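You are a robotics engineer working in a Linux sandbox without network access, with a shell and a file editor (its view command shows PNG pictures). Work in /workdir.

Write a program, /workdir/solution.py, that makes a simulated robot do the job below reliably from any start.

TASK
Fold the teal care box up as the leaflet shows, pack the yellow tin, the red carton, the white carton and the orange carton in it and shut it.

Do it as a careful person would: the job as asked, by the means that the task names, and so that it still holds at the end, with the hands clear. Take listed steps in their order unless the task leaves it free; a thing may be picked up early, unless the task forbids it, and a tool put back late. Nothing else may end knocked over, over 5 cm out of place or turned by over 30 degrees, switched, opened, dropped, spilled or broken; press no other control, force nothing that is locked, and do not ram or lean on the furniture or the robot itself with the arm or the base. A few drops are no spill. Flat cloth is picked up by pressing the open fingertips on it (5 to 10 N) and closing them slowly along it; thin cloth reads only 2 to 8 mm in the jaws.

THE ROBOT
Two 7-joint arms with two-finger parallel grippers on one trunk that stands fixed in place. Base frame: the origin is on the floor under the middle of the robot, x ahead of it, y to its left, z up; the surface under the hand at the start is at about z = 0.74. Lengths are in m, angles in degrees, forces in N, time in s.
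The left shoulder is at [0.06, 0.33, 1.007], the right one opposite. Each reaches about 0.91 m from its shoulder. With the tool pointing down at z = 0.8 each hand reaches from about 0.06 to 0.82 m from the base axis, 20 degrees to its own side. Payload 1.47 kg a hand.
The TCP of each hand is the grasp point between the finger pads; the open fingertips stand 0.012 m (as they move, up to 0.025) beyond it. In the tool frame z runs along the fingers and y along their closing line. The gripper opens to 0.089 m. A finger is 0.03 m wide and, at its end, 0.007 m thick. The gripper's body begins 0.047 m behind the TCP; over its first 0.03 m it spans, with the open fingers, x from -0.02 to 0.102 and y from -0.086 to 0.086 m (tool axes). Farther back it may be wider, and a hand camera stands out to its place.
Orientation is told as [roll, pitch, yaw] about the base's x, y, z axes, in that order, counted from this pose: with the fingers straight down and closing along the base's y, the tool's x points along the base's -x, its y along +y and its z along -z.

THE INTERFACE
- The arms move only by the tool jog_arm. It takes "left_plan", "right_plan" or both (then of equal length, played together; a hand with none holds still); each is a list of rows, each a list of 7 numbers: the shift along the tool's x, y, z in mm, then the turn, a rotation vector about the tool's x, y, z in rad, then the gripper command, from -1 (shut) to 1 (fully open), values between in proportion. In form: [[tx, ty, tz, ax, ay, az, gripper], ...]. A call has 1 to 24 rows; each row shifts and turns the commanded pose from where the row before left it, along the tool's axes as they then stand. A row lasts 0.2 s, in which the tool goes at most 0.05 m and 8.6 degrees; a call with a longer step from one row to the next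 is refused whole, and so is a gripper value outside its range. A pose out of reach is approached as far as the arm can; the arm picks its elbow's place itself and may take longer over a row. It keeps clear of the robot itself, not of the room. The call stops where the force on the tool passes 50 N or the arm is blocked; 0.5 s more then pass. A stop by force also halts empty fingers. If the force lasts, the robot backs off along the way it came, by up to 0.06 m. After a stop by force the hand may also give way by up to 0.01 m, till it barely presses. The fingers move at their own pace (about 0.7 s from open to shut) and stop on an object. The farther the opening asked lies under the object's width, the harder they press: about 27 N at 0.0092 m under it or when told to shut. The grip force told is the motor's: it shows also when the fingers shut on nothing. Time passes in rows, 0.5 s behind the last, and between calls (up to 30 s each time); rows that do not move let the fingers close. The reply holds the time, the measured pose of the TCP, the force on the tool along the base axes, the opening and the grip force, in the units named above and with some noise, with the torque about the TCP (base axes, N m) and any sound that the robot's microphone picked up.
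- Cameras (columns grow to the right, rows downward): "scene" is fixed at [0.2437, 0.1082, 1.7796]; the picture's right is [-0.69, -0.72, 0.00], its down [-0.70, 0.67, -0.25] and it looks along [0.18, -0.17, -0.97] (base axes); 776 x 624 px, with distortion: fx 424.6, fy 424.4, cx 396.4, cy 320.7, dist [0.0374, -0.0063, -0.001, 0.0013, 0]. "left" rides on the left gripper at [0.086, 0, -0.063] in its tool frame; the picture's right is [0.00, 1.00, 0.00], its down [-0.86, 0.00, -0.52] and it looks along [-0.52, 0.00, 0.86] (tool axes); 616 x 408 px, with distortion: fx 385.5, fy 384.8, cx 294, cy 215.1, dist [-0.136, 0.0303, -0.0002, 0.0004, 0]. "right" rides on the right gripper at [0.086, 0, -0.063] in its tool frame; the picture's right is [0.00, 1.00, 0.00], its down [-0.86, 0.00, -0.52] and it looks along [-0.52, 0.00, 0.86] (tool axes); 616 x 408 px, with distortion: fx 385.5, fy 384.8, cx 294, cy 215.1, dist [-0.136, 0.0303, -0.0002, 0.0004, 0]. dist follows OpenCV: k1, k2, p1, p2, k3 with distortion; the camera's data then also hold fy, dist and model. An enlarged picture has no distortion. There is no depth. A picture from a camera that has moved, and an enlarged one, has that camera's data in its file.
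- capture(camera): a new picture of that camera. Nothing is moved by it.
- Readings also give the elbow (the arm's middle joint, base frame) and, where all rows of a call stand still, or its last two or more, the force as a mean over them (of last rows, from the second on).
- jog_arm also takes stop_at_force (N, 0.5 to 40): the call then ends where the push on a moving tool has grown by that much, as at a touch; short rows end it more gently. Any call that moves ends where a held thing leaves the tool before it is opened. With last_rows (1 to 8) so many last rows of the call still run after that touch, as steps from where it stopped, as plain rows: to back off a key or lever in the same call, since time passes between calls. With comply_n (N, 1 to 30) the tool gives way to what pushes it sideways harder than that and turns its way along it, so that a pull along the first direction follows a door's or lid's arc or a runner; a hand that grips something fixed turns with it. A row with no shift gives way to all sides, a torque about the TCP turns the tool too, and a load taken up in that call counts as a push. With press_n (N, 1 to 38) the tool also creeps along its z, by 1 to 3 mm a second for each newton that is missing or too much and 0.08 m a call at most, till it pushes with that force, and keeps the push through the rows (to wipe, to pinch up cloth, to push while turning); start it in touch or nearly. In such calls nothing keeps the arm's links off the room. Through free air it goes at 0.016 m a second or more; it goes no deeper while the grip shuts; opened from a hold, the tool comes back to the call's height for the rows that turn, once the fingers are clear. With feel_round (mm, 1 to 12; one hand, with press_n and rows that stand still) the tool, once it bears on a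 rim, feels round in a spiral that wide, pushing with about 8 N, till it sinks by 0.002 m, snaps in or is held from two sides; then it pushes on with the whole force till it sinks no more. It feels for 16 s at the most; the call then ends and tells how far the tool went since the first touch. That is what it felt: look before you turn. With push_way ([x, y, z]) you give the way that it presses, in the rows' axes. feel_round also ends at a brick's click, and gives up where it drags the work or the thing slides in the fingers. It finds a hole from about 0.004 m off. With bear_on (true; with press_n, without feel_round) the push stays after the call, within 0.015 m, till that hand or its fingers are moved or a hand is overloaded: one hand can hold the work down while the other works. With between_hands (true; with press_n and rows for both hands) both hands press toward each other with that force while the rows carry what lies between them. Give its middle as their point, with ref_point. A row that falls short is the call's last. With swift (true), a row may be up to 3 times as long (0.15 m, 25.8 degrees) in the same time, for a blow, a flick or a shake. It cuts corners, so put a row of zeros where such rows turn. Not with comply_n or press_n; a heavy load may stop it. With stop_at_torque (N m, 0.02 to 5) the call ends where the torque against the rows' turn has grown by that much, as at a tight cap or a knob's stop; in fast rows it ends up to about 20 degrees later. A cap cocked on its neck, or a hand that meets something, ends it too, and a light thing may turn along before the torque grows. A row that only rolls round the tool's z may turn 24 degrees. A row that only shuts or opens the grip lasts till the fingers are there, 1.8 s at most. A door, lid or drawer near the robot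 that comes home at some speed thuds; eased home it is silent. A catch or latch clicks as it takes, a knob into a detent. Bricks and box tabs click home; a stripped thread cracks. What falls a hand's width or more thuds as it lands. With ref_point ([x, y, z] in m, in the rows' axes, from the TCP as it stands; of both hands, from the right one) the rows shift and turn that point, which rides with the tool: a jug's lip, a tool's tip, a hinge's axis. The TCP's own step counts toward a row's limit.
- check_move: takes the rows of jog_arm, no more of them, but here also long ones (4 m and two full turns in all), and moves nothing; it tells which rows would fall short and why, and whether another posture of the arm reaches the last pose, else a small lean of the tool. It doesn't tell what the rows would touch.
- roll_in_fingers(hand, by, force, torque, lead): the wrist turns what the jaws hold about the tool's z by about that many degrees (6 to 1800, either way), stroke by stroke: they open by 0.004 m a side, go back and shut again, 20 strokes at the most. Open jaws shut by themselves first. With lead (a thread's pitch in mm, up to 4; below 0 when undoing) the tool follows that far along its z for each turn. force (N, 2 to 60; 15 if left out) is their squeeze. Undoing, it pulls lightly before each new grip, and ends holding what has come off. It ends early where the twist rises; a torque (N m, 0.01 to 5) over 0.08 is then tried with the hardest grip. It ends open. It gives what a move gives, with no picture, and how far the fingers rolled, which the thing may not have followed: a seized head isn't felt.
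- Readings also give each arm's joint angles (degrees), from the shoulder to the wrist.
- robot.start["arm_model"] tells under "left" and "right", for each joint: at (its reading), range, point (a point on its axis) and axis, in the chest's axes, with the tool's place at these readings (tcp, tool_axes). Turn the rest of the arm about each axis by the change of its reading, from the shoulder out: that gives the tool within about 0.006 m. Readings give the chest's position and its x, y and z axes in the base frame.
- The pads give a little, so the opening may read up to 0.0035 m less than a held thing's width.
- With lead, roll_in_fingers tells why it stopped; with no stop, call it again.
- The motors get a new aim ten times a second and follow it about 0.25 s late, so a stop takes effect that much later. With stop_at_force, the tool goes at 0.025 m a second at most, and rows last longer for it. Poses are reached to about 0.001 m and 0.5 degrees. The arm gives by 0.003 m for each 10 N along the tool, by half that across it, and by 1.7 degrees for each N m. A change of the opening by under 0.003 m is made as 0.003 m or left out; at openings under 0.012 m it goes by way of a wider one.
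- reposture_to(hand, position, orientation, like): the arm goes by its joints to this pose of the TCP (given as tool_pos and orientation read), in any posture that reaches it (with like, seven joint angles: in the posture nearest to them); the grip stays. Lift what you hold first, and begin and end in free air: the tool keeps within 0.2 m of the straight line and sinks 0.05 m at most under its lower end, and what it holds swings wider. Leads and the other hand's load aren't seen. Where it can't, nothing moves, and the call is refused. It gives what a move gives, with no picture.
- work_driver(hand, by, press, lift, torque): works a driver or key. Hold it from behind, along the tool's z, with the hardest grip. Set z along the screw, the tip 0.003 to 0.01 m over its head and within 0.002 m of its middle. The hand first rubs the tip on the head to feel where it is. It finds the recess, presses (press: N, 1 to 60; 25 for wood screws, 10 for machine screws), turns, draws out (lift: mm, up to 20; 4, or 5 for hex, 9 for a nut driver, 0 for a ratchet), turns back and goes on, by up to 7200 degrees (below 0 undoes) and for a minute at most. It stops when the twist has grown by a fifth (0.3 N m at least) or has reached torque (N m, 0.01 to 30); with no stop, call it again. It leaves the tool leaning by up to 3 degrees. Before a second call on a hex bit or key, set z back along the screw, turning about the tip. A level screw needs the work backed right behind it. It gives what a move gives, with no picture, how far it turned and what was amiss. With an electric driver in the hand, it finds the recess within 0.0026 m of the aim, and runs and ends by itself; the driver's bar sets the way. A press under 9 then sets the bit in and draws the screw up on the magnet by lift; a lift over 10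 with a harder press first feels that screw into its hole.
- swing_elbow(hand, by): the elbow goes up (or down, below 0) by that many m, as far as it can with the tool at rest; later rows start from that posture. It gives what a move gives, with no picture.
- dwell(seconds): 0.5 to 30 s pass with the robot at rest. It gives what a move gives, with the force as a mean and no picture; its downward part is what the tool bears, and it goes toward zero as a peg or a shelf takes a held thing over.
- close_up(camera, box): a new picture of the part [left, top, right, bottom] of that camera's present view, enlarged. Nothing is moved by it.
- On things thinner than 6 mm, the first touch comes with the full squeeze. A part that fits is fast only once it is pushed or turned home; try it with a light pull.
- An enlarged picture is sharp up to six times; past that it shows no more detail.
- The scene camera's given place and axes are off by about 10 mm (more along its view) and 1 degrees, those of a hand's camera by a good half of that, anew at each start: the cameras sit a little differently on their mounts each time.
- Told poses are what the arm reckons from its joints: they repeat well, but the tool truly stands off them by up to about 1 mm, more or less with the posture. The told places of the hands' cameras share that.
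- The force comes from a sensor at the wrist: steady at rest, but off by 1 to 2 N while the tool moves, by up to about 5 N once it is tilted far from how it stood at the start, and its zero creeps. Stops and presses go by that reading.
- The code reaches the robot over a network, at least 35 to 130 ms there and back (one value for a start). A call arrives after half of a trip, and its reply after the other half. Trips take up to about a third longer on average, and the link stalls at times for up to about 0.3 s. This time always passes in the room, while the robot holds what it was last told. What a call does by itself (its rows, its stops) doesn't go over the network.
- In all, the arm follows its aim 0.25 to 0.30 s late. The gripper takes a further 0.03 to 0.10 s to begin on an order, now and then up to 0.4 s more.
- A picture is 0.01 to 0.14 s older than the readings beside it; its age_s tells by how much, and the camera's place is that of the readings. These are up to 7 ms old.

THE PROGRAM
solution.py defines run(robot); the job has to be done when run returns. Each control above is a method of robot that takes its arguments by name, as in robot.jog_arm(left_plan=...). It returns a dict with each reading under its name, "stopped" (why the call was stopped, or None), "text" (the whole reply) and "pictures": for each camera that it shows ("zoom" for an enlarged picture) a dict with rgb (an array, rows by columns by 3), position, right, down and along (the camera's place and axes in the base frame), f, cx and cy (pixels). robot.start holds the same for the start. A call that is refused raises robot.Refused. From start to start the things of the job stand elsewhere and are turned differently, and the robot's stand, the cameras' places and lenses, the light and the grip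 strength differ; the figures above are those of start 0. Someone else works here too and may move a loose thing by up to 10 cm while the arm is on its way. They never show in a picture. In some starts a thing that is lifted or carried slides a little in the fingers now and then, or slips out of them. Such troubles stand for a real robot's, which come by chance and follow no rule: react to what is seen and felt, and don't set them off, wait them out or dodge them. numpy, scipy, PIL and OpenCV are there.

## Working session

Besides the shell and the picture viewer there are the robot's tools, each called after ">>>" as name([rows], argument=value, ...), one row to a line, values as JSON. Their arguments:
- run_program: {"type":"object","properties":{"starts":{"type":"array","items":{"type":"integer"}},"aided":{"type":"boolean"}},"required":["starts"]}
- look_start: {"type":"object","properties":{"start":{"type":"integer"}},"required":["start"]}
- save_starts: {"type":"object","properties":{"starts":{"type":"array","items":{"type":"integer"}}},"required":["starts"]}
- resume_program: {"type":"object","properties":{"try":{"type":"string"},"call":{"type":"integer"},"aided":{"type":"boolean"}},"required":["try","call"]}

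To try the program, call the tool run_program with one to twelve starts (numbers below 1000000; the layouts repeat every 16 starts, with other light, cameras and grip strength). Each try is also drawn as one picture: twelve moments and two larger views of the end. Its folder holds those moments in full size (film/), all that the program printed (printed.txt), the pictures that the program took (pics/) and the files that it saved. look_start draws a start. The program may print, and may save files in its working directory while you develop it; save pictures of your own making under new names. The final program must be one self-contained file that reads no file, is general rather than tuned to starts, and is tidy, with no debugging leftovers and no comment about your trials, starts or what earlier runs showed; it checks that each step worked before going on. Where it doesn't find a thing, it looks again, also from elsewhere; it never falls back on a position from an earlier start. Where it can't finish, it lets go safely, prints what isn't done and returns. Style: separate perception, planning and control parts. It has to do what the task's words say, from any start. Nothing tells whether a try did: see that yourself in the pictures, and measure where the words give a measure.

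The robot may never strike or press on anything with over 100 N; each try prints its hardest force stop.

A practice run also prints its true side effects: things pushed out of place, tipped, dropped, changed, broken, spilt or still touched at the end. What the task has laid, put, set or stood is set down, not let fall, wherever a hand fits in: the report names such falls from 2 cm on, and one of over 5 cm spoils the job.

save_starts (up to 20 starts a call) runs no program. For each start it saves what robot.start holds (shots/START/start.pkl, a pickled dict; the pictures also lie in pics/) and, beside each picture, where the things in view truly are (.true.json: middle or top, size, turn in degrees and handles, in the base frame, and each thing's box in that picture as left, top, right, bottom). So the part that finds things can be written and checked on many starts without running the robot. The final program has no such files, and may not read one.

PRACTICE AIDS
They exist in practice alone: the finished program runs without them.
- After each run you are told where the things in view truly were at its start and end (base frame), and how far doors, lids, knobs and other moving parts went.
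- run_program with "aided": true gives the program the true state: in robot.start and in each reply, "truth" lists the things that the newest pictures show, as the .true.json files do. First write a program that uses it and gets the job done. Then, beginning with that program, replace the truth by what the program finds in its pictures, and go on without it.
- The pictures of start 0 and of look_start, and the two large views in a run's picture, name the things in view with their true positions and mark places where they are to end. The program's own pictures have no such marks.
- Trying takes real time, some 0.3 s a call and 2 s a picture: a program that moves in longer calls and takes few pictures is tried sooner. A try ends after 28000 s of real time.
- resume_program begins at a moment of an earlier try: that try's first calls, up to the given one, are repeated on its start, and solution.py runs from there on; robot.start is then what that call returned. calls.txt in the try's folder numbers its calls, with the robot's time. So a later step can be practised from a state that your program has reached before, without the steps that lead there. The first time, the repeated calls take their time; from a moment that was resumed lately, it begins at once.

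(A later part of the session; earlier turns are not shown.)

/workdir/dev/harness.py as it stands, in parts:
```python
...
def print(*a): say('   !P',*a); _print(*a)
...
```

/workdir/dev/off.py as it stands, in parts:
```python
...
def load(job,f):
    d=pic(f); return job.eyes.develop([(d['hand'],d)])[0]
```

```bash
cd /workdir; sed -n 1420,1710p solution.py
```

```text
# ---------------------------------------------------------------------------------------------------------------
# The job: handling the items
# ---------------------------------------------------------------------------------------------------------------

class Packer(Worker):
    def hand_for(self, item):
        return "left" if item.name in self.left_items else "right"

    def crowding(self, item, points):
        """How badly points on a hand come up against the other items, the box or what else stands on the table."""
        heights = GROUND.local(points)[:, 2]
        cost = np.maximum(0, 25 - self.table.clearance(points) - heights / 5).sum() / 10
        for other in ITEMS:
            if other is not item:
                place = self.places[other.name]
                local = (points - place.origin) @ turn(UP, place.yaw) * 1000
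                bounds = other.length / 2 + 3, other.width / 2 + 3, other.height
                cost += 4 * (np.abs(local) < bounds).all(axis=1).sum()
        if self.formed:
            local = self.box.local(points)
            x, y, z = local.T
            low = (np.abs(x) < 110) & (y > -90) & (y < 310) & (z < np.interp(y, [110, 220], [58, 145]))
            cost += 4 * (low & ~in_tray(local)).sum()
        return cost

    def best_grasp(self, item):
        hand, place = self.hand_for(item), self.places[item.name]
        walled_in = self.formed and in_tray(self.box.local(place.origin))
        for grasp in grasps(item, place, hand, lambda points: self.crowding(item, points)):
            fits = grasp.plain or not walled_in
            if fits and all(self.arms.reaches(hand, grasp.pose(place, rise)) for rise in (0, 110)):
                return grasp
        raise Trouble("the %s is out of reach" % item.name)

    def seek(self, item):
        """Looks for an item from over where it was last seen, and then from all over that side of the table."""
        hand, last = self.hand_for(item), self.places[item.name]
        self.park(self.other(hand))
        for view in (overhead(last.origin, 0.4), *survey_views(hand)):
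            place = locate(self.look({hand: view}, 190), item.shape, last, 0.4)
            if place:
                self.places[item.name] = place
                return
        raise Trouble("lost sight of the %s" % item.name)

    def holds(self, hand, grasp):
        return abs(self.arms.opening(hand) - grasp.width + 1) < 5

    def take(self, item):
        """Grips an item after a look from just over it. Gives the grasp."""
        hand, arms = self.hand_for(item), self.arms
        self.park(self.other(hand))
        for _ in range(6):
            grasp, before = self.best_grasp(item), self.places[item.name]
            pictures = self.look({hand: grasp.pose(before, 110, FULL_OPEN)}, 190 if self.formed else 110)
            place = locate(pictures, item.shape, before)
            if place is None:
                self.seek(item)
                continue
            swing = wrap(place.yaw - before.yaw, item.shape.period)
            place = self.places[item.name] = Place(place.origin, before.yaw + swing)
            if np.linalg.norm(place.origin - before.origin) > 0.02 or abs(swing) > 15:
                continue
            arms.move(hand, grasp.pose(place, 60, grasp.opening), grasp.pose(place, 22, grasp.opening))
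            if not arms.feel(hand, grasp.pose(place, 0, grasp.opening), 5, 5):
                arms.move(hand, grasp.pose(place), rest=1)
                if self.holds(hand, grasp):
                    return grasp
                arms.move(hand, grasp.pose(place, 0, grasp.opening), rest=1)
        raise Trouble("could not get hold of the %s" % item.name)

    def carry(self, hand, grasp, poses):
        """Tells if the item is still in the fingers at the end."""
        self.arms.move(hand, *(self.arms.within_reach(hand, pose) for pose in poses), step=30, rest=1, carrying=True)
        return self.holds(hand, grasp)

    def let_be(self, item, grasp, opening, yaw):
        """Lifts the hand off an item, set down or fallen, which is then thought to lie under it."""
        hand = self.hand_for(item)
        self.fallen.discard(item.name)
        if not self.holds(hand, grasp):
            print("The %s slipped from the fingers." % item.name)
            self.fallen.add(item.name)
        self.places[item.name] = Place(vec(*self.arms.pose(hand).position[:2], TABLE_LEVEL), yaw)
        self.release(hand, opening, 75)

    def set_down(self, item, grasp, path, place, opening):
        """Carries an item along a path, lowers it to a place and lets go. If it meets something high up, it is kept."""
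        hand, arms = self.hand_for(item), self.arms
        if self.carry(hand, grasp, path):
            arms.feel(hand, grasp.pose(place, -1), 4, 5)
            if self.holds(hand, grasp) and arms.pose(hand).position[2] > grasp.pose(place, 16).position[2]:
                return False
        self.let_be(item, grasp, opening, place.yaw)
        return True

    def set_aside(self, item, grasp):
        """Carries an item, low over the table, to where it is out of the way and easy to take."""
        hand, place = self.hand_for(item), self.places[item.name]
        others = [other.origin for name, other in self.places.items() if name != item.name]
        target = self.box if self.formed else work_place(self.table, self.box)
        spot = Place(parking_spot(self.table, hand, place.origin, others, self.box, target), place.yaw)
        corner = Place(vec(place.origin[0], *spot.origin[1:]), place.yaw)   # leads along the formed box, not across it
        way = [grasp.pose(at, LIFT) for at in (place, corner if self.formed else place, spot)]
        self.set_down(item, grasp, [*way, grasp.pose(spot, 12)], spot, grasp.opening)
        self.seek(item)

    def put_in(self, item, grasp, point):
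        """Carries an item up to the tray, looks how it lies in the fingers, and sets it down at a point of the floor.

        If something is in its way there, it is taken back to where it lay.
        """
        hand, place = self.hand_for(item), self.places[item.name]
        swing = 90.0 * OUTWARDS[hand][1] if item is TIN else 0.0   # leaves room for the fingers beside the tin

        def at(spot, turned=0.0, slid=np.zeros(3)):
            return Place(self.box.world(spot) - turn(UP, turned) @ slid, wrap(self.box.yaw, 180) + turned - grasp.twist)

        approach, entry = way_in(self.box.local(place.origin))
        way = [grasp.pose(place, LIFT), *(grasp.pose(at(spot)) for spot in approach)]
        if not self.carry(hand, grasp, way):
            self.let_be(item, grasp, grasp.opening, place.yaw)
            return
        meant = at(approach[-1])
        self.tray_moved(self.other(hand))
        slid = (fit(self.eyes.take([hand]), item.shape, meant, 0.25) or meant).origin - meant.origin
        over = [*(grasp.pose(at(spot)) for spot in entry), grasp.pose(at(vec(*point[:2], OVER_WALL), swing, slid))]
        if not self.set_down(item, grasp, over, at(point, swing, slid), grasp.width + 7):
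            self.set_down(item, grasp, [*reversed(way + over), grasp.pose(place, 12)], place, grasp.opening)

    def inspect(self, hand):
        """Looks into the tray from above, and finds anew the items that are thought to be in it."""
        inside = [item for item in ITEMS if in_tray(self.box.local(self.places[item.name].origin))]
        self.park(self.other(hand))
        pictures = self.find_box(TRAY, {hand: self.above(0)}, 190)
        for item in inside:
            place = locate(pictures, item.shape, self.places[item.name])
            if place:
                self.places[item.name] = place
            else:
                self.seek(item)

    def is_inside(self, item):
        return in_tray(self.box.local(laid(item.shape.points * 0.9, self.places[item.name]))).all()

    def is_packed(self, item, point):
        """Tells if an item was set down in the tray, near enough to its point to leave room for the others."""
        place = self.places[item.name]
        return (self.is_inside(item) and item.name not in self.fallen
                and np.abs(self.box.local(place.origin) - point)[:2].max() < 12
                and abs(wrap(place.yaw - self.box.yaw, item.shape.period)) < 15)

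    def pack_item(self, item, point):
        """An item that lies askew in the tray is put in again if the fingers can get at it."""
        for attempt in range(8):
            if self.is_packed(item, point) or attempt >= TRIES and self.is_inside(item):
                return
            try:
                grasp = self.take(item)
            except Trouble:
                if self.is_inside(item):
                    return
                raise
            if grasp.plain:
                self.put_in(item, grasp, point)
            else:
                self.set_aside(item, grasp)
            self.inspect(self.hand_for(item))
        raise Trouble("could not get the %s into the box" % item.name)

    def pack(self):
        """Each hand fills one column of the tray."""
        self.formed = True
        self.inspect(self.lid_hand)
        for hand, column in ((self.lid_hand, -1), (self.front_hand, 1)):
            for item, row in zip([item for item in ITEMS if self.hand_for(item) == hand], (-1, 1)):
                self.pack_item(item, slot(item, column, row))
        if not all(map(self.is_inside, ITEMS)):
            raise Trouble("an item is out of the box")


# ---------------------------------------------------------------------------------------------------------------
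# The job: its steps in their order
# ---------------------------------------------------------------------------------------------------------------

class Job(Folder, Packer):
    def survey(self):
        """Looks over the table till the blank and all the items are found."""
        arms, views = self.arms, {hand: survey_views(hand) for hand in HANDS}
        apart = {hand: X * min(0.42, arms.pose(hand).position[0]) + OUTWARDS[hand] * 0.3 + UP * 1.13 for hand in HANDS}
        arms.follow({hand: [arms.pose(hand)._replace(position=apart[hand])] for hand in HANDS})
        for hand in HANDS:
            arms.reposture(hand, views[hand][0])
        shots, blank, middle = [], None, Place(vec(0.58, 0, TABLE_LEVEL), 0.0)
        for count, poses in enumerate(zip(*views.values()), 1):
            arms.follow({hand: [pose] for hand, pose in zip(HANDS, poses)}, rest=1)
            shots += self.eyes.shoot(HANDS)
            if count < 4:
                continue
            pictures = self.eyes.develop(shots)
            blank = blank or self.eyes.learn(pictures)
            self.places = {item.name: locate(pictures, item.shape, middle, 0.7) for item in ITEMS}
            if blank and all(self.places.values()):
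                break
        else:
            missing = [name for name, place in (("teal box", blank), *self.places.items()) if not place]
            raise Trouble("did not find the " + " or the ".join(missing))
        self.box = BoxFrame(*blank)
        self.table = Table(pictures, [(BLANK, blank)] + [(item.shape, self.places[item.name]) for item in ITEMS])
        self.left_items = sorted(self.places, key=lambda name: -self.places[name].origin[1])[:2]

    def make_room(self):
        """Puts aside the items that lie where the blank or the hands have to go."""
        for item in ITEMS:
            for _ in range(4):
                if not in_the_way(self.places[item.name].origin[None], self.box, work_place(self.table, self.box))[0]:
                    break
                self.set_aside(item, self.take(item))
            else:
                raise Trouble("could not put the %s aside" % item.name)

    def straighten(self):
        """Drags the blank to the place where it is folded, and holds it down there."""
        for attempt in range(10):
            self.make_room()
            middle = self.box.world(Y * 70)
            self.find_box(BLANK, {hand: overhead(middle + OUTWARDS[hand] * 0.16, 0.37) for hand in HANDS})
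            target, slack = work_place(self.table, self.box), vec(max(5, attempt), 15)
            if not same_place(target, self.box, slack):
                self.drag(target)
                continue
            self.hold(self.lid_hand, 0, 38, 30, 25, Y)
            self.find_box(FLAT_ENDS, {self.front_hand: self.above(-110)})
            if same_place(target, self.box, slack + 6):
                return
        raise Trouble("could not slide the blank to the table's edge")

    def is_shut(self):
        """Looks from both ends: the lid has to cover the tray and must not stand up over the front wall."""
        pictures = self.look({hand: self.watch(hand) for hand in (self.lid_hand, self.front_hand)}, 220)
        self.spot_box(SHUT_BOX, pictures)
        lid = Fold(vec(0, END_CREASE, 54), Y, UP, LID_LENGTH, 0)
        in_sight = [item for item in ITEMS if locate(pictures, item.shape, self.places[item.name], 0.05)]
        return (card_shows(pictures, self.box.world(lid.edge(180, 120) + Y * 25)) and len(in_sight) < 2
                and not card_shows(pictures[:1], self.box.world(lid.edge(174, 120))))

    def shut(self):
        self.hold_tray()
        self.shut_lid()
        if not self.is_shut():
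            raise Trouble("the lid did not stay shut")

    def steps(self):
        """What is to be done, by which method, and how often that may be begun."""
        return [("find the things", self.survey, 2),
                ("lay the blank straight", self.straighten, TRIES),
                ("fold the sides up", self.fold_sides, 1),
                ("fold the ears in", self.fold_ears, 1),
                ("fold the front wall", self.fold_front, 1),
                ("fold the back wall", self.raise_back, 1),
                ("fold the lid's wings and flap", self.fold_lid_edges, 1),
                ("stand the tray on the table", self.lower_tray, 1),
                ("pack the box", self.pack, TRIES),
                ("shut the box", self.shut, TRIES)]

    def attempt(self, name, step, tries):
        """Tells if a step got done. Whenever it fails, both hands let go."""
        faults = Trouble, ValueError, self.arms.robot.Refused
        for _ in range(tries):
            try:
                step()
                return True
            except faults as trouble:
                print("Trying to %s: %s." % (name, trouble))
            for hand in HANDS:
                try:
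                    self.let_go(hand)
                except faults:
                    print("Could not lift the %s hand clear." % hand)
        return False


def run(robot):
    job = Job(robot)
    steps = job.steps()
    while steps and job.attempt(*steps[0]):
        steps.pop(0)
    print("Not done: %s." % "; ".join(step[0] for step in steps) if steps else "The box is folded, packed and shut.")
```

```bash
cd /workdir; ls runs | tail -14; for d in runs/084_*; do echo "== $d"; cat $d/printed.txt; done; sed -n 195,225p runs/084_start74/calls.txt | cut -c1-220
```

```text
082_start58
083_start49
084_start64
084_start65
084_start66
084_start67
084_start68
084_start69
084_start70
084_start72
084_start73
084_start74
084_start77
084_start79
== runs/084_start64
The box is folded, packed and shut.
== runs/084_start65
The box is folded, packed and shut.
== runs/084_start66
The box is folded, packed and shut.
== runs/084_start67
The box is folded, packed and shut.
== runs/084_start68
The box is folded, packed and shut.
== runs/084_start69
The box is folded, packed and shut.
== runs/084_start70
The box is folded, packed and shut.
== runs/084_start72
The box is folded, packed and shut.
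== runs/084_start73
The yellow tin slipped from the fingers.
The yellow tin slipped from the fingers.
The box is folded, packed and shut.
== runs/084_start74
Trying to pack the box: a pose was out of the arm's reach.
Could not lift the right hand clear.
The box is folded, packed and shut.
== runs/084_start77
The box is folded, packed and shut.
== runs/084_start79
The box is folded, packed and shut.
195 363.1 s capture
196 363.2 s capture
197 367.1 s jog_arm
198 370.6 s jog_arm
199 371.8 s jog_arm
200 372.9 s jog_arm
201 375.4 s jog_arm
202 375.5 s capture
203 380.2 s jog_arm
204 380.3 s capture
205 382.3 s jog_arm
206 383.3 s jog_arm
207 384.1 s jog_arm
208 386.1 s jog_arm
209 388.0 s jog_arm
210 392.9 s jog_arm
211 392.9 s capture
212 397.6 s jog_arm
213 397.6 s capture
214 399.7 s jog_arm
215 402.1 s jog_arm
216 403.5 s jog_arm
217 407.1 s jog_arm
218 408.1 s jog_arm
219 408.2 s capture
220 408.3 s capture
221 411.9 s jog_arm
222 415.6 s jog_arm
223 416.8 s jog_arm
224 417.8 s jog_arm
225 419.8 s jog_arm
```

```bash
cd /workdir; ls runs/084_start74 runs/084_start74/pics | head -90; cat dev/build.py; ls dev; cat dev/all.py 2>/dev/null | head -80
```

```text
runs/084_start74:
calls.txt
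film
film.png
pics
printed.txt
solution.py

runs/084_start74/pics:
000_left.json
000_left.png
000_right.json
000_right.png
000_scene.json
000_scene.png
006_left.json
006_left.png
007_right.json
007_right.png
010_left.json
010_left.png
011_right.json
011_right.png
013_left.json
013_left.png
014_right.json
014_right.png
017_left.json
017_left.png
018_right.json
018_right.png
022_left.json
022_left.png
034_left.json
034_left.png
039_left.json
039_left.png
040_right.json
040_right.png
059_left.json
059_left.png
060_right.json
060_right.png
070_left.json
070_left.png
071_right.json
071_right.png
077_left.json
077_left.png
102_left.json
102_left.png
112_left.json
112_left.png
117_right.json
117_right.png
130_right.json
130_right.png
135_left.json
135_left.png
171_right.json
171_right.png
172_left.json
172_left.png
183_right.json
183_right.png
203_right.json
203_right.png
211_right.json
211_right.png
220_right.json
220_right.png
225_right.json
225_right.png
234_left.json
234_left.png
235_right.json
235_right.png
241_right.json
241_right.png
243_right.json
243_right.png
251_right.json
251_right.png
253_right.json
253_right.png
260_left.json
260_left.png
261_right.json
261_right.png
267_right.json
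#!/usr/bin/env python3
# build.py final | build.py experiment.py [run_prefix checkpoint [run_prefix2 call]] | build.py multi RUN:step[:last] ...
import sys,glob,base64,pickle,zlib
s=''.join(open(f).read() for f in sorted(glob.glob('/workdir/src/*.py')))
def find(run,name): return glob.glob(f'/workdir/runs/{run}*/**/{name}',recursive=True)[0]
enc=lambda n,j: base64.b64encode(zlib.compress(pickle.dumps((n,j)))).decode()
H=open('/workdir/dev/harness.py').read()
if sys.argv[1]=='multi':
    C=[]
    for a in sys.argv[2:]:
        run,st,*last=a.split(':'); n,j=pickle.load(open(find(run,f'ck_s{st}.pkl'),'rb')); print(run,'call',n)
        C.append((j[2]['arms'][2]['state']['time'],enc(n,j),int(st),int(last[0]) if last else 99))
    s+=H+f'\nMULTI={C!r}\n'+'''
_run=run
def run(robot):
    global CK,experiment
    _,CK,a,b=min(MULTI,key=lambda c:abs(c[0]-robot.start['time']))
    experiment=lambda job: steps(job,a,b)
    _run(robot)
'''
elif sys.argv[1]!='final':
    ck=None
    if len(sys.argv)>2:
        f=find(sys.argv[2],f'ck_{sys.argv[3]}.pkl'); n,j=pickle.load(open(f,'rb'))
        if len(sys.argv)>4:
            n=int(sys.argv[5]); e=[e for e in pickle.load(open(find(sys.argv[4],'log.pkl'),'rb')) if e[0]<=n][-1]
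            arms=j[2]['arms'][2]; arms['aims']=e[2]; arms['state'].update(e[3])
        ck=enc(n,j); print(f,'call',n)
    s+=H+f'\nCK={ck!r}\n'+open('/workdir/dev/'+sys.argv[1]).read()
compile(s,'solution.py','exec'); open('/workdir/solution.py','w').write(s)
all.py
build.py
data.py
e1.py
e2.py
e3.py
e4.py
ed.py
ends.py
fitk.py
geo.py
go
harness.py
kin.py
l
lg
lib0.py
mont.py
off.py
ortho.py
outline.py
rdlog.py
reach.py
rest.py
sw.py
t1.py
t2.py
t3.py
t5.py
t5prep.py
t6.py
t6b.py
t7.py
tray.pkl
true_poses.npy
x1.py
x10.py
x11.py
x12.py
x13.py
x14.py
x15.py
x16.py
x17.py
x18.py
x19.py
x2.py
x20.py
x21.py
x22.py
x3.py
x4.py
x5.py
x6.py
x7.py
x8.py
x9.py
def experiment(job): steps(job)
```

```bash
cd /workdir; cat dev/harness.py; cat dev/mont.py; sed -n 160,215p runs/084_start74/calls.txt | tr '\n' ';'; ls runs/084_start64/pics/*.png | tail -10; python3 dev/mont.py 084_start64 'pics/*.png' 3 1500 -9,-8,-7,-6,-5,-4 || true
```

```text
# ======== dev harness ========
import pickle as _pk, base64 as _b64, traceback as _tb
np.set_printoptions(precision=1,suppress=True,linewidth=160)
import sys as _sys
_LOG=open('log.txt','w')
_print=print
def say(*a): _print(*a,file=_LOG,flush=True)
def print(*a): say('   !P',*a); _print(*a)
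class _Spy:
    def __init__(s,robot,n): s.r=robot; s.start=robot.start; s.Refused=robot.Refused; s.n=n; s.log=[]; s.job=None; s.truth=robot.start.get('truth')
    def __getattr__(s,name):
        f=getattr(s.r,name)
        def g(**k):
            r=f(**k); s.n+=name!='check_move'
            if 'truth' in r: s.truth=r['truth']
            extra=[l for l in r['text'].split('\n') if not l.startswith(('left_','right_','chest','time','left joints','right joints')) and 'times; it' not in l and not l.startswith(('the things','truth'))]
            extra=[l[:170] for l in extra if l.strip() and 'changed by as much' not in l and 'stops so far' not in l]
            if s.job and 'left_tool_pos' in r and name not in('capture','close_up'):
                s.job.arms.state.update(r); fr=_sys._getframe(1); names=[]
                while fr:
                    if fr.f_code.co_name not in('call','follow','move','experiment','run','travel','<module>') and isinstance(fr.f_locals.get('self'),(Job,Arms)): names.append(fr.f_code.co_name)
                    fr=fr.f_back
                rep(s.job,'<'.join(names[:2])+('!' if r['stopped'] else ''),*[h for h in HANDS if h+'_plan' in k or k.get('hand')==h])
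                s.log.append((s.n,name,dict(s.job.arms.aims),{a:b for a,b in r.items() if a not in('pictures','text')}))
            if extra and name not in('capture','close_up'): say('   !',extra)
            return r
        return g
SHORT={'left side':'ls','right side':'rs','left front ear':'lfe','right front ear':'rfe','left back ear':'lbe','right back ear':'rbe','front wall':'fw','wall top':'wt','inner wall':'iw','back wall':'bw','lid':'lid','lid flap':'flap','left lid wing':'lw','right lid wing':'rw'}
def truth(job): return {t['name'].replace('teal care box ',''):t for t in (job.arms.robot.truth or [])}
_last={}
def _f(v,n=1): return '['+' '.join(f'{x:.{n}f}' for x in v)+']'
def rep(job,tag,*hands):
    t=truth(job); b=t.get('teal care box'); s=f"{job.arms.robot.n} {job.arms.state['time']:.0f}s {tag}"
    if job.box:
        for h in hands:
            p=job.arms.pose(h); s+=f" |{'L' if h==job.lid_hand else 'F'} {_f(job.box.local(p.position+p.axes[:,2]*fingertip_reach(p.opening)/1000))} F{_f(job.box.axes.T@job.arms.force(h))} w{job.arms.opening(h):.0f}"
    s+=' |'
    for n,v in sorted(t.items()):
        if 'now' in v and abs(v['now']-_last.get(n,0))>1.2: s+=f" {SHORT[n]}={v['now']:.0f}"; _last[n]=v['now']
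    if b and job.box:
        d=f" d{_f(job.box.local(b['centre'])[:2],0)} {wrap(b['yaw']-job.box.yaw):.0f}".replace('-0','0')+(f" tilt{b['tilt']}" if b['tilt'] else '')
        if d!=_last.get('d'): s+=d; _last['d']=d
    for h in hands:
        for it in ITEMS:
            if it.name in t and tag.startswith(('carry','feel','release','take')):
                p=job.arms.pose(h); d=(np.array(t[it.name]['centre'])-p.position)@p.axes*1000
                if np.linalg.norm(d)<70: s+=f" {it.name[:3]}{_f(d,0)}"+(f"tilt{t[it.name]['tilt']}" if t[it.name].get('tilt') else '')
    say(s)
def true_box(job):
    t=truth(job); b=t['teal care box']; pts=[(vec(0,0),b['centre'][:2])]
    for n,p in(('lid',(0,132.6)),('back wall',(0,81.6)),('front wall',(0,-81.6)),('left side',(-101.5,0)),('right side',(101.5,0)),('lid flap',(0,285.6)),('wall top',(0,-132.6))):
        if n in t and abs(t[n]['pivot'][2]-.7415)<.0016: pts.append((vec(*p)/1000,t[n]['pivot'][:2]))
    f=lambda x: np.r_[np.concatenate([x[:2]+turn(UP,x[2])[:2,:2]@p-q for p,q in pts]),wrap(x[2]-b['yaw'])*.001]
    x=least_squares(f,[*b['centre'][:2],b['yaw']]).x
    return BoxFrame(x[:2],x[2])
def snap(job,point=(0,0,0),half=0.2):
    c=job.scene0; d=job.box.world(point)-c['position']; z=d@c['along']; u=c['cx']+c['f']*(d@c['right'])/z; v=c['cy']+c['f']*(d@c['down'])/z; w=c['f']*half/z
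    job.arms.robot.close_up(camera='scene',box=[int(max(0,u-w)),int(max(0,v-w*.8)),int(min(775,u+w)),int(min(623,v+w*.8))])
def checkpoint(job,name):
    r=job.arms.robot; job.arms.robot=None; st=job.arms.state; job.arms.state={k:v for k,v in st.items() if k not in('pictures','text')}
    try: open(f'ck_{name}.pkl','wb').write(_pk.dumps((r.n,_plain(job))))
    except Exception as e: print('ck failed',e)
    job.arms.robot=r; say(f'== ck {name} call {r.n} t {st["time"]}')
def _plain(o):
    if isinstance(o,tuple) and hasattr(o,'_fields'): return ('@nt',type(o).__name__,[_plain(x) for x in o])
    if isinstance(o,dict): return {k:_plain(v) for k,v in o.items()}
    if isinstance(o,list): return [_plain(v) for v in o]
    if type(o).__name__ in globals() and isinstance(globals()[type(o).__name__],type) and hasattr(o,'__dict__'): return ('@ob',type(o).__name__,{k:(v.astype('f4') if k=='grid' else _plain(v)) for k,v in o.__dict__.items() if not(k=='arms' and type(o).__name__!='Job')})
    return o
def _live(o):
    if isinstance(o,tuple) and len(o)==3 and isinstance(o[0],str) and o[0]=='@nt': return globals()[o[1]](*[_live(x) for x in o[2]])
    if isinstance(o,tuple) and len(o)==3 and isinstance(o[0],str) and o[0]=='@ob':
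        x=object.__new__(globals()[o[1]]); x.__dict__.update({k:_live(v) for k,v in o[2].items()}); return x
    if isinstance(o,dict): return {k:_live(v) for k,v in o.items()}
    if isinstance(o,list): return [_live(v) for v in o]
    return o
def run(robot):
    if CK:
        n,j=_pk.loads(__import__('zlib').decompress(_b64.b64decode(CK))); job=_live(j); spy=_Spy(robot,n); job.arms.robot=spy
        job.eyes.arms=job.arms
    else:
        spy=_Spy(robot,0); job=Job(spy); job.scene0={k:v for k,v in robot.start['pictures']['scene'].items() if k!='rgb'}
    spy.job=job
    try: experiment(job)
    except Exception: say(_tb.format_exc()[-700:])
    open('log.pkl','wb').write(_pk.dumps(_plain([list(x) for x in spy.log])))

def steps(job,first=0,last=99):
    job.__dict__.setdefault('fallen',set())
    for i,st in list(enumerate(job.steps()))[first:last]:
        if not job.attempt(*st): say('FAILED',st[0]); return
        checkpoint(job,f's{i+1}')
def probe_paths(job,fn):
    """runs fn with follow() replaced by check_move"""
    a=job.arms; R=a.robot.r; out=[]; f0=a.follow
    def fake(paths,**k):
        for h,p in paths.items():
            here=a.aims[h]; p=[a.chain[h].aim(x,a.joints(h)) for x in p]
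            for i in range(0,len(p),23):
                t=R.check_move(**{h+'_plan':a._relative(h,[p[0]._replace(position=p[0].position+UP*.1)]+p[i:i+23])})['text']; a.aims[h]=here
                if 'every row' not in t: out.append(t[:150])
    a.follow=fake
    try: fn()
    finally: del a.follow
    return out
import sys,glob,os
from PIL import Image,ImageDraw
# usage: mont.py run pattern cols width [indices]
run=sorted(glob.glob('/workdir/runs/*'),key=lambda s:int(os.path.basename(s).split('_')[0]))[int(sys.argv[1])] if sys.argv[1].startswith('-') else glob.glob('/workdir/runs/'+sys.argv[1]+'*')[0]
f=sorted(glob.glob(run+'/'+sys.argv[2]))
cols=int(sys.argv[3]);w=int(sys.argv[4])
if len(sys.argv)>5:
    a=sys.argv[5]
    f=f[slice(*[int(x) if x else None for x in a.split(':')])] if ':' in a else [f[int(i)] for i in a.split(',')]
ims=[Image.open(x).convert('RGB') for x in f]
ims=[i.resize((w,int(i.height*w/i.width)),Image.LANCZOS) for i in ims]
h=max(i.height for i in ims);rows=(len(ims)+cols-1)//cols
W=Image.new('RGB',(w*min(cols,len(ims)),h*rows))
for k,i in enumerate(ims):
    ImageDraw.Draw(i).text((3,3),os.path.basename(f[k]),fill=(255,255,0))
    W.paste(i,((k%cols)*w,(k//cols)*h))
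W.save('/tmp/a.png');print(run,len(f),W.size)
160 295.0 s jog_arm;161 298.1 s jog_arm;162 299.3 s jog_arm;163 303.1 s jog_arm;164 304.1 s jog_arm;165 306.0 s jog_arm;166 309.8 s jog_arm;167 309.9 s capture;168 311.7 s jog_arm;169 312.8 s jog_arm;170 314.2 s jog_arm;171 316.6 s jog_arm;172 319.6 s jog_arm;173 321.7 s jog_arm;174 323.9 s jog_arm;175 324.0 s capture;176 326.0 s jog_arm;177 327.0 s jog_arm;178 329.8 s jog_arm;179 332.2 s jog_arm;180 333.9 s jog_arm;181 337.5 s jog_arm;182 339.9 s jog_arm;183 340.0 s capture;184 344.7 s jog_arm;185 346.3 s jog_arm;186 348.3 s reposture_to;187 348.3 s capture;188 349.6 s jog_arm;189 351.2 s jog_arm;190 352.6 s jog_arm;191 357.9 s jog_arm;192 358.9 s jog_arm;193 359.7 s jog_arm;194 363.0 s reposture_to;195 363.1 s capture;196 363.2 s capture;197 367.1 s jog_arm;198 370.6 s jog_arm;199 371.8 s jog_arm;200 372.9 s jog_arm;201 375.4 s jog_arm;202 375.5 s capture;203 380.2 s jog_arm;204 380.3 s capture;205 382.3 s jog_arm;206 383.3 s jog_arm;207 384.1 s jog_arm;208 386.1 s jog_arm;209 388.0 s jog_arm;210 392.9 s jog_arm;211 392.9 s capture;212 397.6 s jog_arm;213 397.6 s capture;214 399.7 s jog_arm;215 402.1 s jog_arm;runs/084_start64/pics/312_right.png
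runs/084_start64/pics/313_left.png
runs/084_start64/pics/320_left.png
runs/084_start64/pics/323_right.png
runs/084_start64/pics/325_right.png
runs/084_start64/pics/327_right.png
runs/084_start64/pics/330_left.png
runs/084_start64/pics/335_right.png
runs/084_start64/pics/363_right.png
runs/084_start64/pics/364_left.png
/workdir/runs/084_start64 6 (4500, 1986)
```

```bash
cd /workdir; python3 dev/mont.py 084_start64 'pics/*.png' 3 520 -11:-2
```

```text
/workdir/runs/084_start64 9 (1560, 1032)
```

View /tmp/a.png

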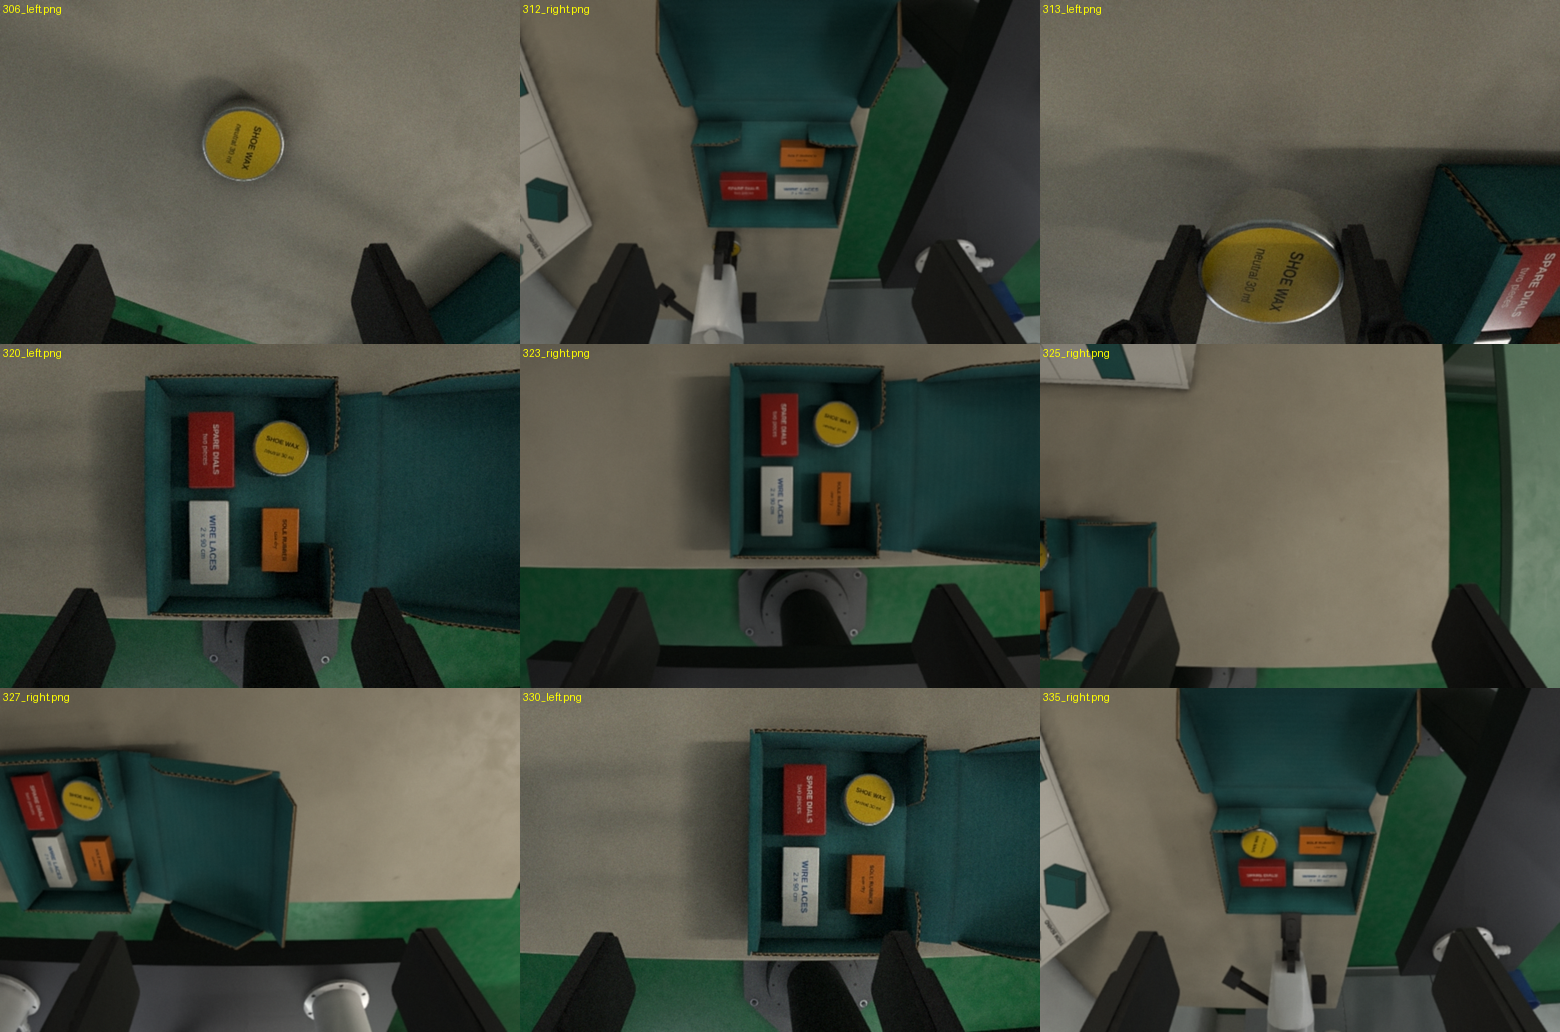

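```bash
cd /workdir; cat dev/t5prep.py; echo ------; cat dev/t5.py; echo -----; cat dev/data.py; echo ----; cat dev/off.py
```

```text
# builds /tmp/tray.pkl: per run the eyes' calibration and the overhead pictures of the tray with the items' places
exec(open('/workdir/dev/off.py').read())
from multiprocessing import Pool
def one(d):
    F=[f for f in sorted(glob.glob(d+'/pics/*_[lr]*.png')) if '000_' not in f]
    e=Eyes(None); P=e.develop([(p['hand'],p) for p in map(pic,F[:8])]); b=e.learn(P)
    if b is None: return None
    side=BoxFrame(*b).side; out=[]
    for f in F[-45:]:
        p=pic(f)
        if abs(p['position'][2]-1.06)<0.004 and p['along'][2]<-0.99 and abs(p['position'][1])<0.12 and p['down'][0]<-0.9:
            q=e.develop([(p['hand'],p)]); t=locate(q,TRAY,Place(vec(*p['position'][:2],TABLE_LEVEL),0. if side>0 else 180.),turn_range=90)
            if t: out.append((f,tuple(t)))
    return d,e.casts,e.errors,out,F[:8]
D=sorted(d for r in sys.argv[1:] for d in glob.glob(f'/workdir/runs/{r}_*'))
R=[r for r in Pool(8).map(one,D) if r]; pickle.dump(R,open('/workdir/dev/tray.pkl','wb')); print(len(D),len(R),[len(r[3]) for r in R])
------
exec(open('/workdir/dev/off.py').read())
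for d,casts,errors,out,_ in pickle.load(open('/workdir/dev/tray.pkl','rb')):
    e=Eyes(None); e.casts,e.errors=casts,errors; s=d[-11:]
    if not out: continue
    # slots from the last picture
    for f,t in out[1:]:
        p=pic(f); q=e.develop([(p['hand'],p)]); box=BoxFrame(*t); s+=' |'
        for it in ITEMS:
            best=None
            for c in (-1,1):
                for r in (-1,1):
                    pl=Place(box.world(slot(it,c,r)),wrap(box.yaw,180)); pts=laid(it.shape.points*0.75+UP*it.height,pl)[None]
                    col=np.nanmedian(q[0].sample(pts)[0],axis=0); hue=col/col.sum()
                    ref={'red':(1.05,.3,.3),'yel':(1.3,1.1,.25),'whi':(1.1,1.2,1.35),'ora':(1.15,.68,.25)}[it.name[:3]]
                    if np.abs(hue-np.array(ref)/sum(ref)).max()<0.085: best=pl,col
            if best:
                ok=fit(q,it.shape,best[0]._replace(origin=best[0].origin+vec(.002,-.002,0))); lv=it.shape.tint(*best[1])
                s+=f' {it.name[0]}{lv:.1f}'+('' if ok else '*MISS'+str(best[1]))
    print(s)
-----
import glob,json,pickle,numpy as np,cv2,os
def pic(f):
    c=json.load(open(f[:-4]+'.json')); c={k:(np.array(v) if isinstance(v,list) else v) for k,v in c.items()}
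    c['rgb']=cv2.imread(f)[...,::-1].copy(); c['hand']='left' if 'left' in os.path.basename(f) else 'right'; c['file']=f; return c
def pics(run,skip0=True):
    d=glob.glob(f'/workdir/runs/{run}*')[0]
    return [pic(f) for f in sorted(glob.glob(d+'/pics/*.png')) if ('left' in f or 'right' in f) and not(skip0 and '000_' in f)]
def things(start):
    T={}
    for f in glob.glob(f'/workdir/shots/{start%16}/pics/*.true.json'):
        for t in json.load(open(f))['things']: T[t['name']]=t
    return T
POSES=np.load('/workdir/dev/true_poses.npy')
----
import pickle,sys,glob,numpy as np,json
sys.path.insert(0,'/workdir/dev')
from data import pic
exec(''.join(open(f).read() for f in sorted(glob.glob('/workdir/src/*.py'))))
_s=open('/workdir/dev/harness.py').read(); exec(_s[_s.index('def _live'):_s.index('def run(')])
np.set_printoptions(precision=2,suppress=True,linewidth=170)
def ck(run,name):
    n,j=pickle.load(open(glob.glob(f'/workdir/runs/{run}*/ck_{name}.pkl')[0],'rb')); return _live(j)
def files(run): return sorted(glob.glob(f'/workdir/runs/{run}*/pics/*_[lr]*.png'))
def load(job,f):
    d=pic(f); return job.eyes.develop([(d['hand'],d)])[0]
```

```bash
cd /workdir; cp dev/tray.pkl dev/tray_old.pkl; nproc; time python3 dev/t5prep.py 077 082 084; python3 dev/t5.py | grep -E "MISS" | cut -c1-260; python3 dev/t5.py | grep -o -E " o[0-9.]+" | sort | uniq -c
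```

```text
2
28 28 [5, 6, 5, 5, 5, 6, 5, 5, 5, 6, 5, 5, 5, 5, 0, 5, 5, 5, 5, 5, 5, 5, 5, 5, 0, 6, 5, 5]
077_start59 | | r2.4 | r2.4 y2.0 o-0.2*MISS[1.25 1.09 0.32] | r2.1 y1.8 w1.3 | r2.1 y1.8 w1.4 o1.8
077_start63 | | w1.0 | w1.0 o1.2 | r2.0 w1.2 o1.6 | r1.9 y1.6 w-0.8*MISS[0.49 0.57 0.43] o1.6
082_start48 | w0.9 | w0.9 o1.2 | r1.9 w1.0 o1.5 | r1.9 y1.5 w-0.7*MISS[0.44 0.52 0.41] o1.5
082_start51 | | r1.8 | r1.8 y1.4 o-0.1*MISS[0.94 0.81 0.21] | r1.9 y1.6 w1.4 | r1.8 y1.7 w1.4 o1.7
082_start54 | r2.3 | r2.3 y1.9 | r2.1 y1.8 w1.3 o-0.1*MISS[1.09 0.95 0.27] | r2.2 y1.7 w1.3 o1.6
082_start55 | r2.5 | r2.5 y2.0 o-0.1*MISS[1.29 1.1  0.32] | r2.1 y1.9 w1.4 | r2.1 y1.9 w1.4 o1.8
084_start68 | r2.4 | r2.5 y2.1 o-0.1*MISS[1.28 1.11 0.31] | r2.2 y1.9 w1.3 | r2.1 y1.8 w1.3 o1.8
084_start72 | r2.4 | r2.3 y1.8 o-0.1*MISS[1.23 1.06 0.32] | r2.2 y1.7 w1.1 | r2.0 y1.6 w1.1 o1.6
084_start74 | w0.6 | w0.7 | w0.7 o1.0 | r2.0 w1.2 o1.6 | r2.0 y1.8 w-0.9*MISS[0.54 0.62 0.47] o1.7
084_start77 | w0.9 | w0.8 o1.2 | r2.0 w0.9 o1.6 | r2.0 y1.6 w-0.8*MISS[0.35 0.53 0.42] o1.6
      1  o1.0
      3  o1.2
      3  o1.3
      2  o1.5
      8  o1.6
     12  o1.7
     10  o1.8
      1  o1.9
      1  o2.0
      2  o2.1
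      3  o2.2
real	0m43.218s
user	1m24.222s
sys	0m0.971s
```

```bash
cd /workdir
cat > solution.py <<'E'
def run(robot):
    s = robot.start
    for k, v in s.items():
        if k not in ("pictures", "arm_model", "text"):
            print(k, str(v)[:300])
E
python3 - <<'E'
import json,glob
for f in sorted(glob.glob('/workdir/runs/084_start74/pics/*.json'))[22:36]:
    c=json.load(open(f)); print(f[-14:], [round(x,3) for x in c['position']], [round(x,2) for x in c['along']], c.get('time'))
E
grep -n capture runs/084_start74/calls.txt | awk '{print $1}' | tr '\n' ' '
```

```text
117_right.json [0.515, -0.053, 1.06] [-0.08, 0.0, -1.0] None
130_right.json [0.516, -0.053, 1.059] [-0.08, 0.0, -1.0] None
/135_left.json [0.517, 0.206, 1.06] [-0.08, 0.0, -1.0] None
171_right.json [0.517, -0.103, 1.06] [-0.07, -0.0, -1.0] None
/172_left.json [0.516, 0.205, 1.06] [-0.08, 0.0, -1.0] None
183_right.json [0.517, -0.194, 1.06] [-0.07, -0.0, -1.0] None
203_right.json [0.519, -0.193, 1.061] [-0.08, -0.0, -1.0] None
211_right.json [0.517, -0.193, 1.06] [-0.07, -0.01, -1.0] None
220_right.json [0.519, 0.098, 1.059] [-0.07, -0.0, -1.0] None
225_right.json [0.585, -0.437, 0.944] [-0.47, -0.21, -0.86] None
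/234_left.json [0.518, 0.386, 1.079] [-0.0, -0.68, -0.73] None
235_right.json [0.758, -0.134, 0.859] [-0.52, 0.0, -0.86] None
241_right.json [0.517, 0.096, 1.06] [-0.08, -0.01, -1.0] None
243_right.json [0.866, -0.488, 0.963] [-0.29, 0.15, -0.94] None
5:5 6:6 8:8 9:9 11:11 12:12 14:14 15:15 18:18 27:27 31:31 32:32 48:48 49:49 57:57 58:58 62:62 81:81 89:89 93:93 103:103 107:107 139:139 140:140 150:150 167:167 175:175 183:183 187:187 195:195 196:196 202:202 204:204 211:211 213:213 219:219 220:220 226:226 229:229 235:235 236:236 242:242 244:244 250:250 252:252 258:258 259:259 265:265 267:267 272:272 296:296 297:297 
```

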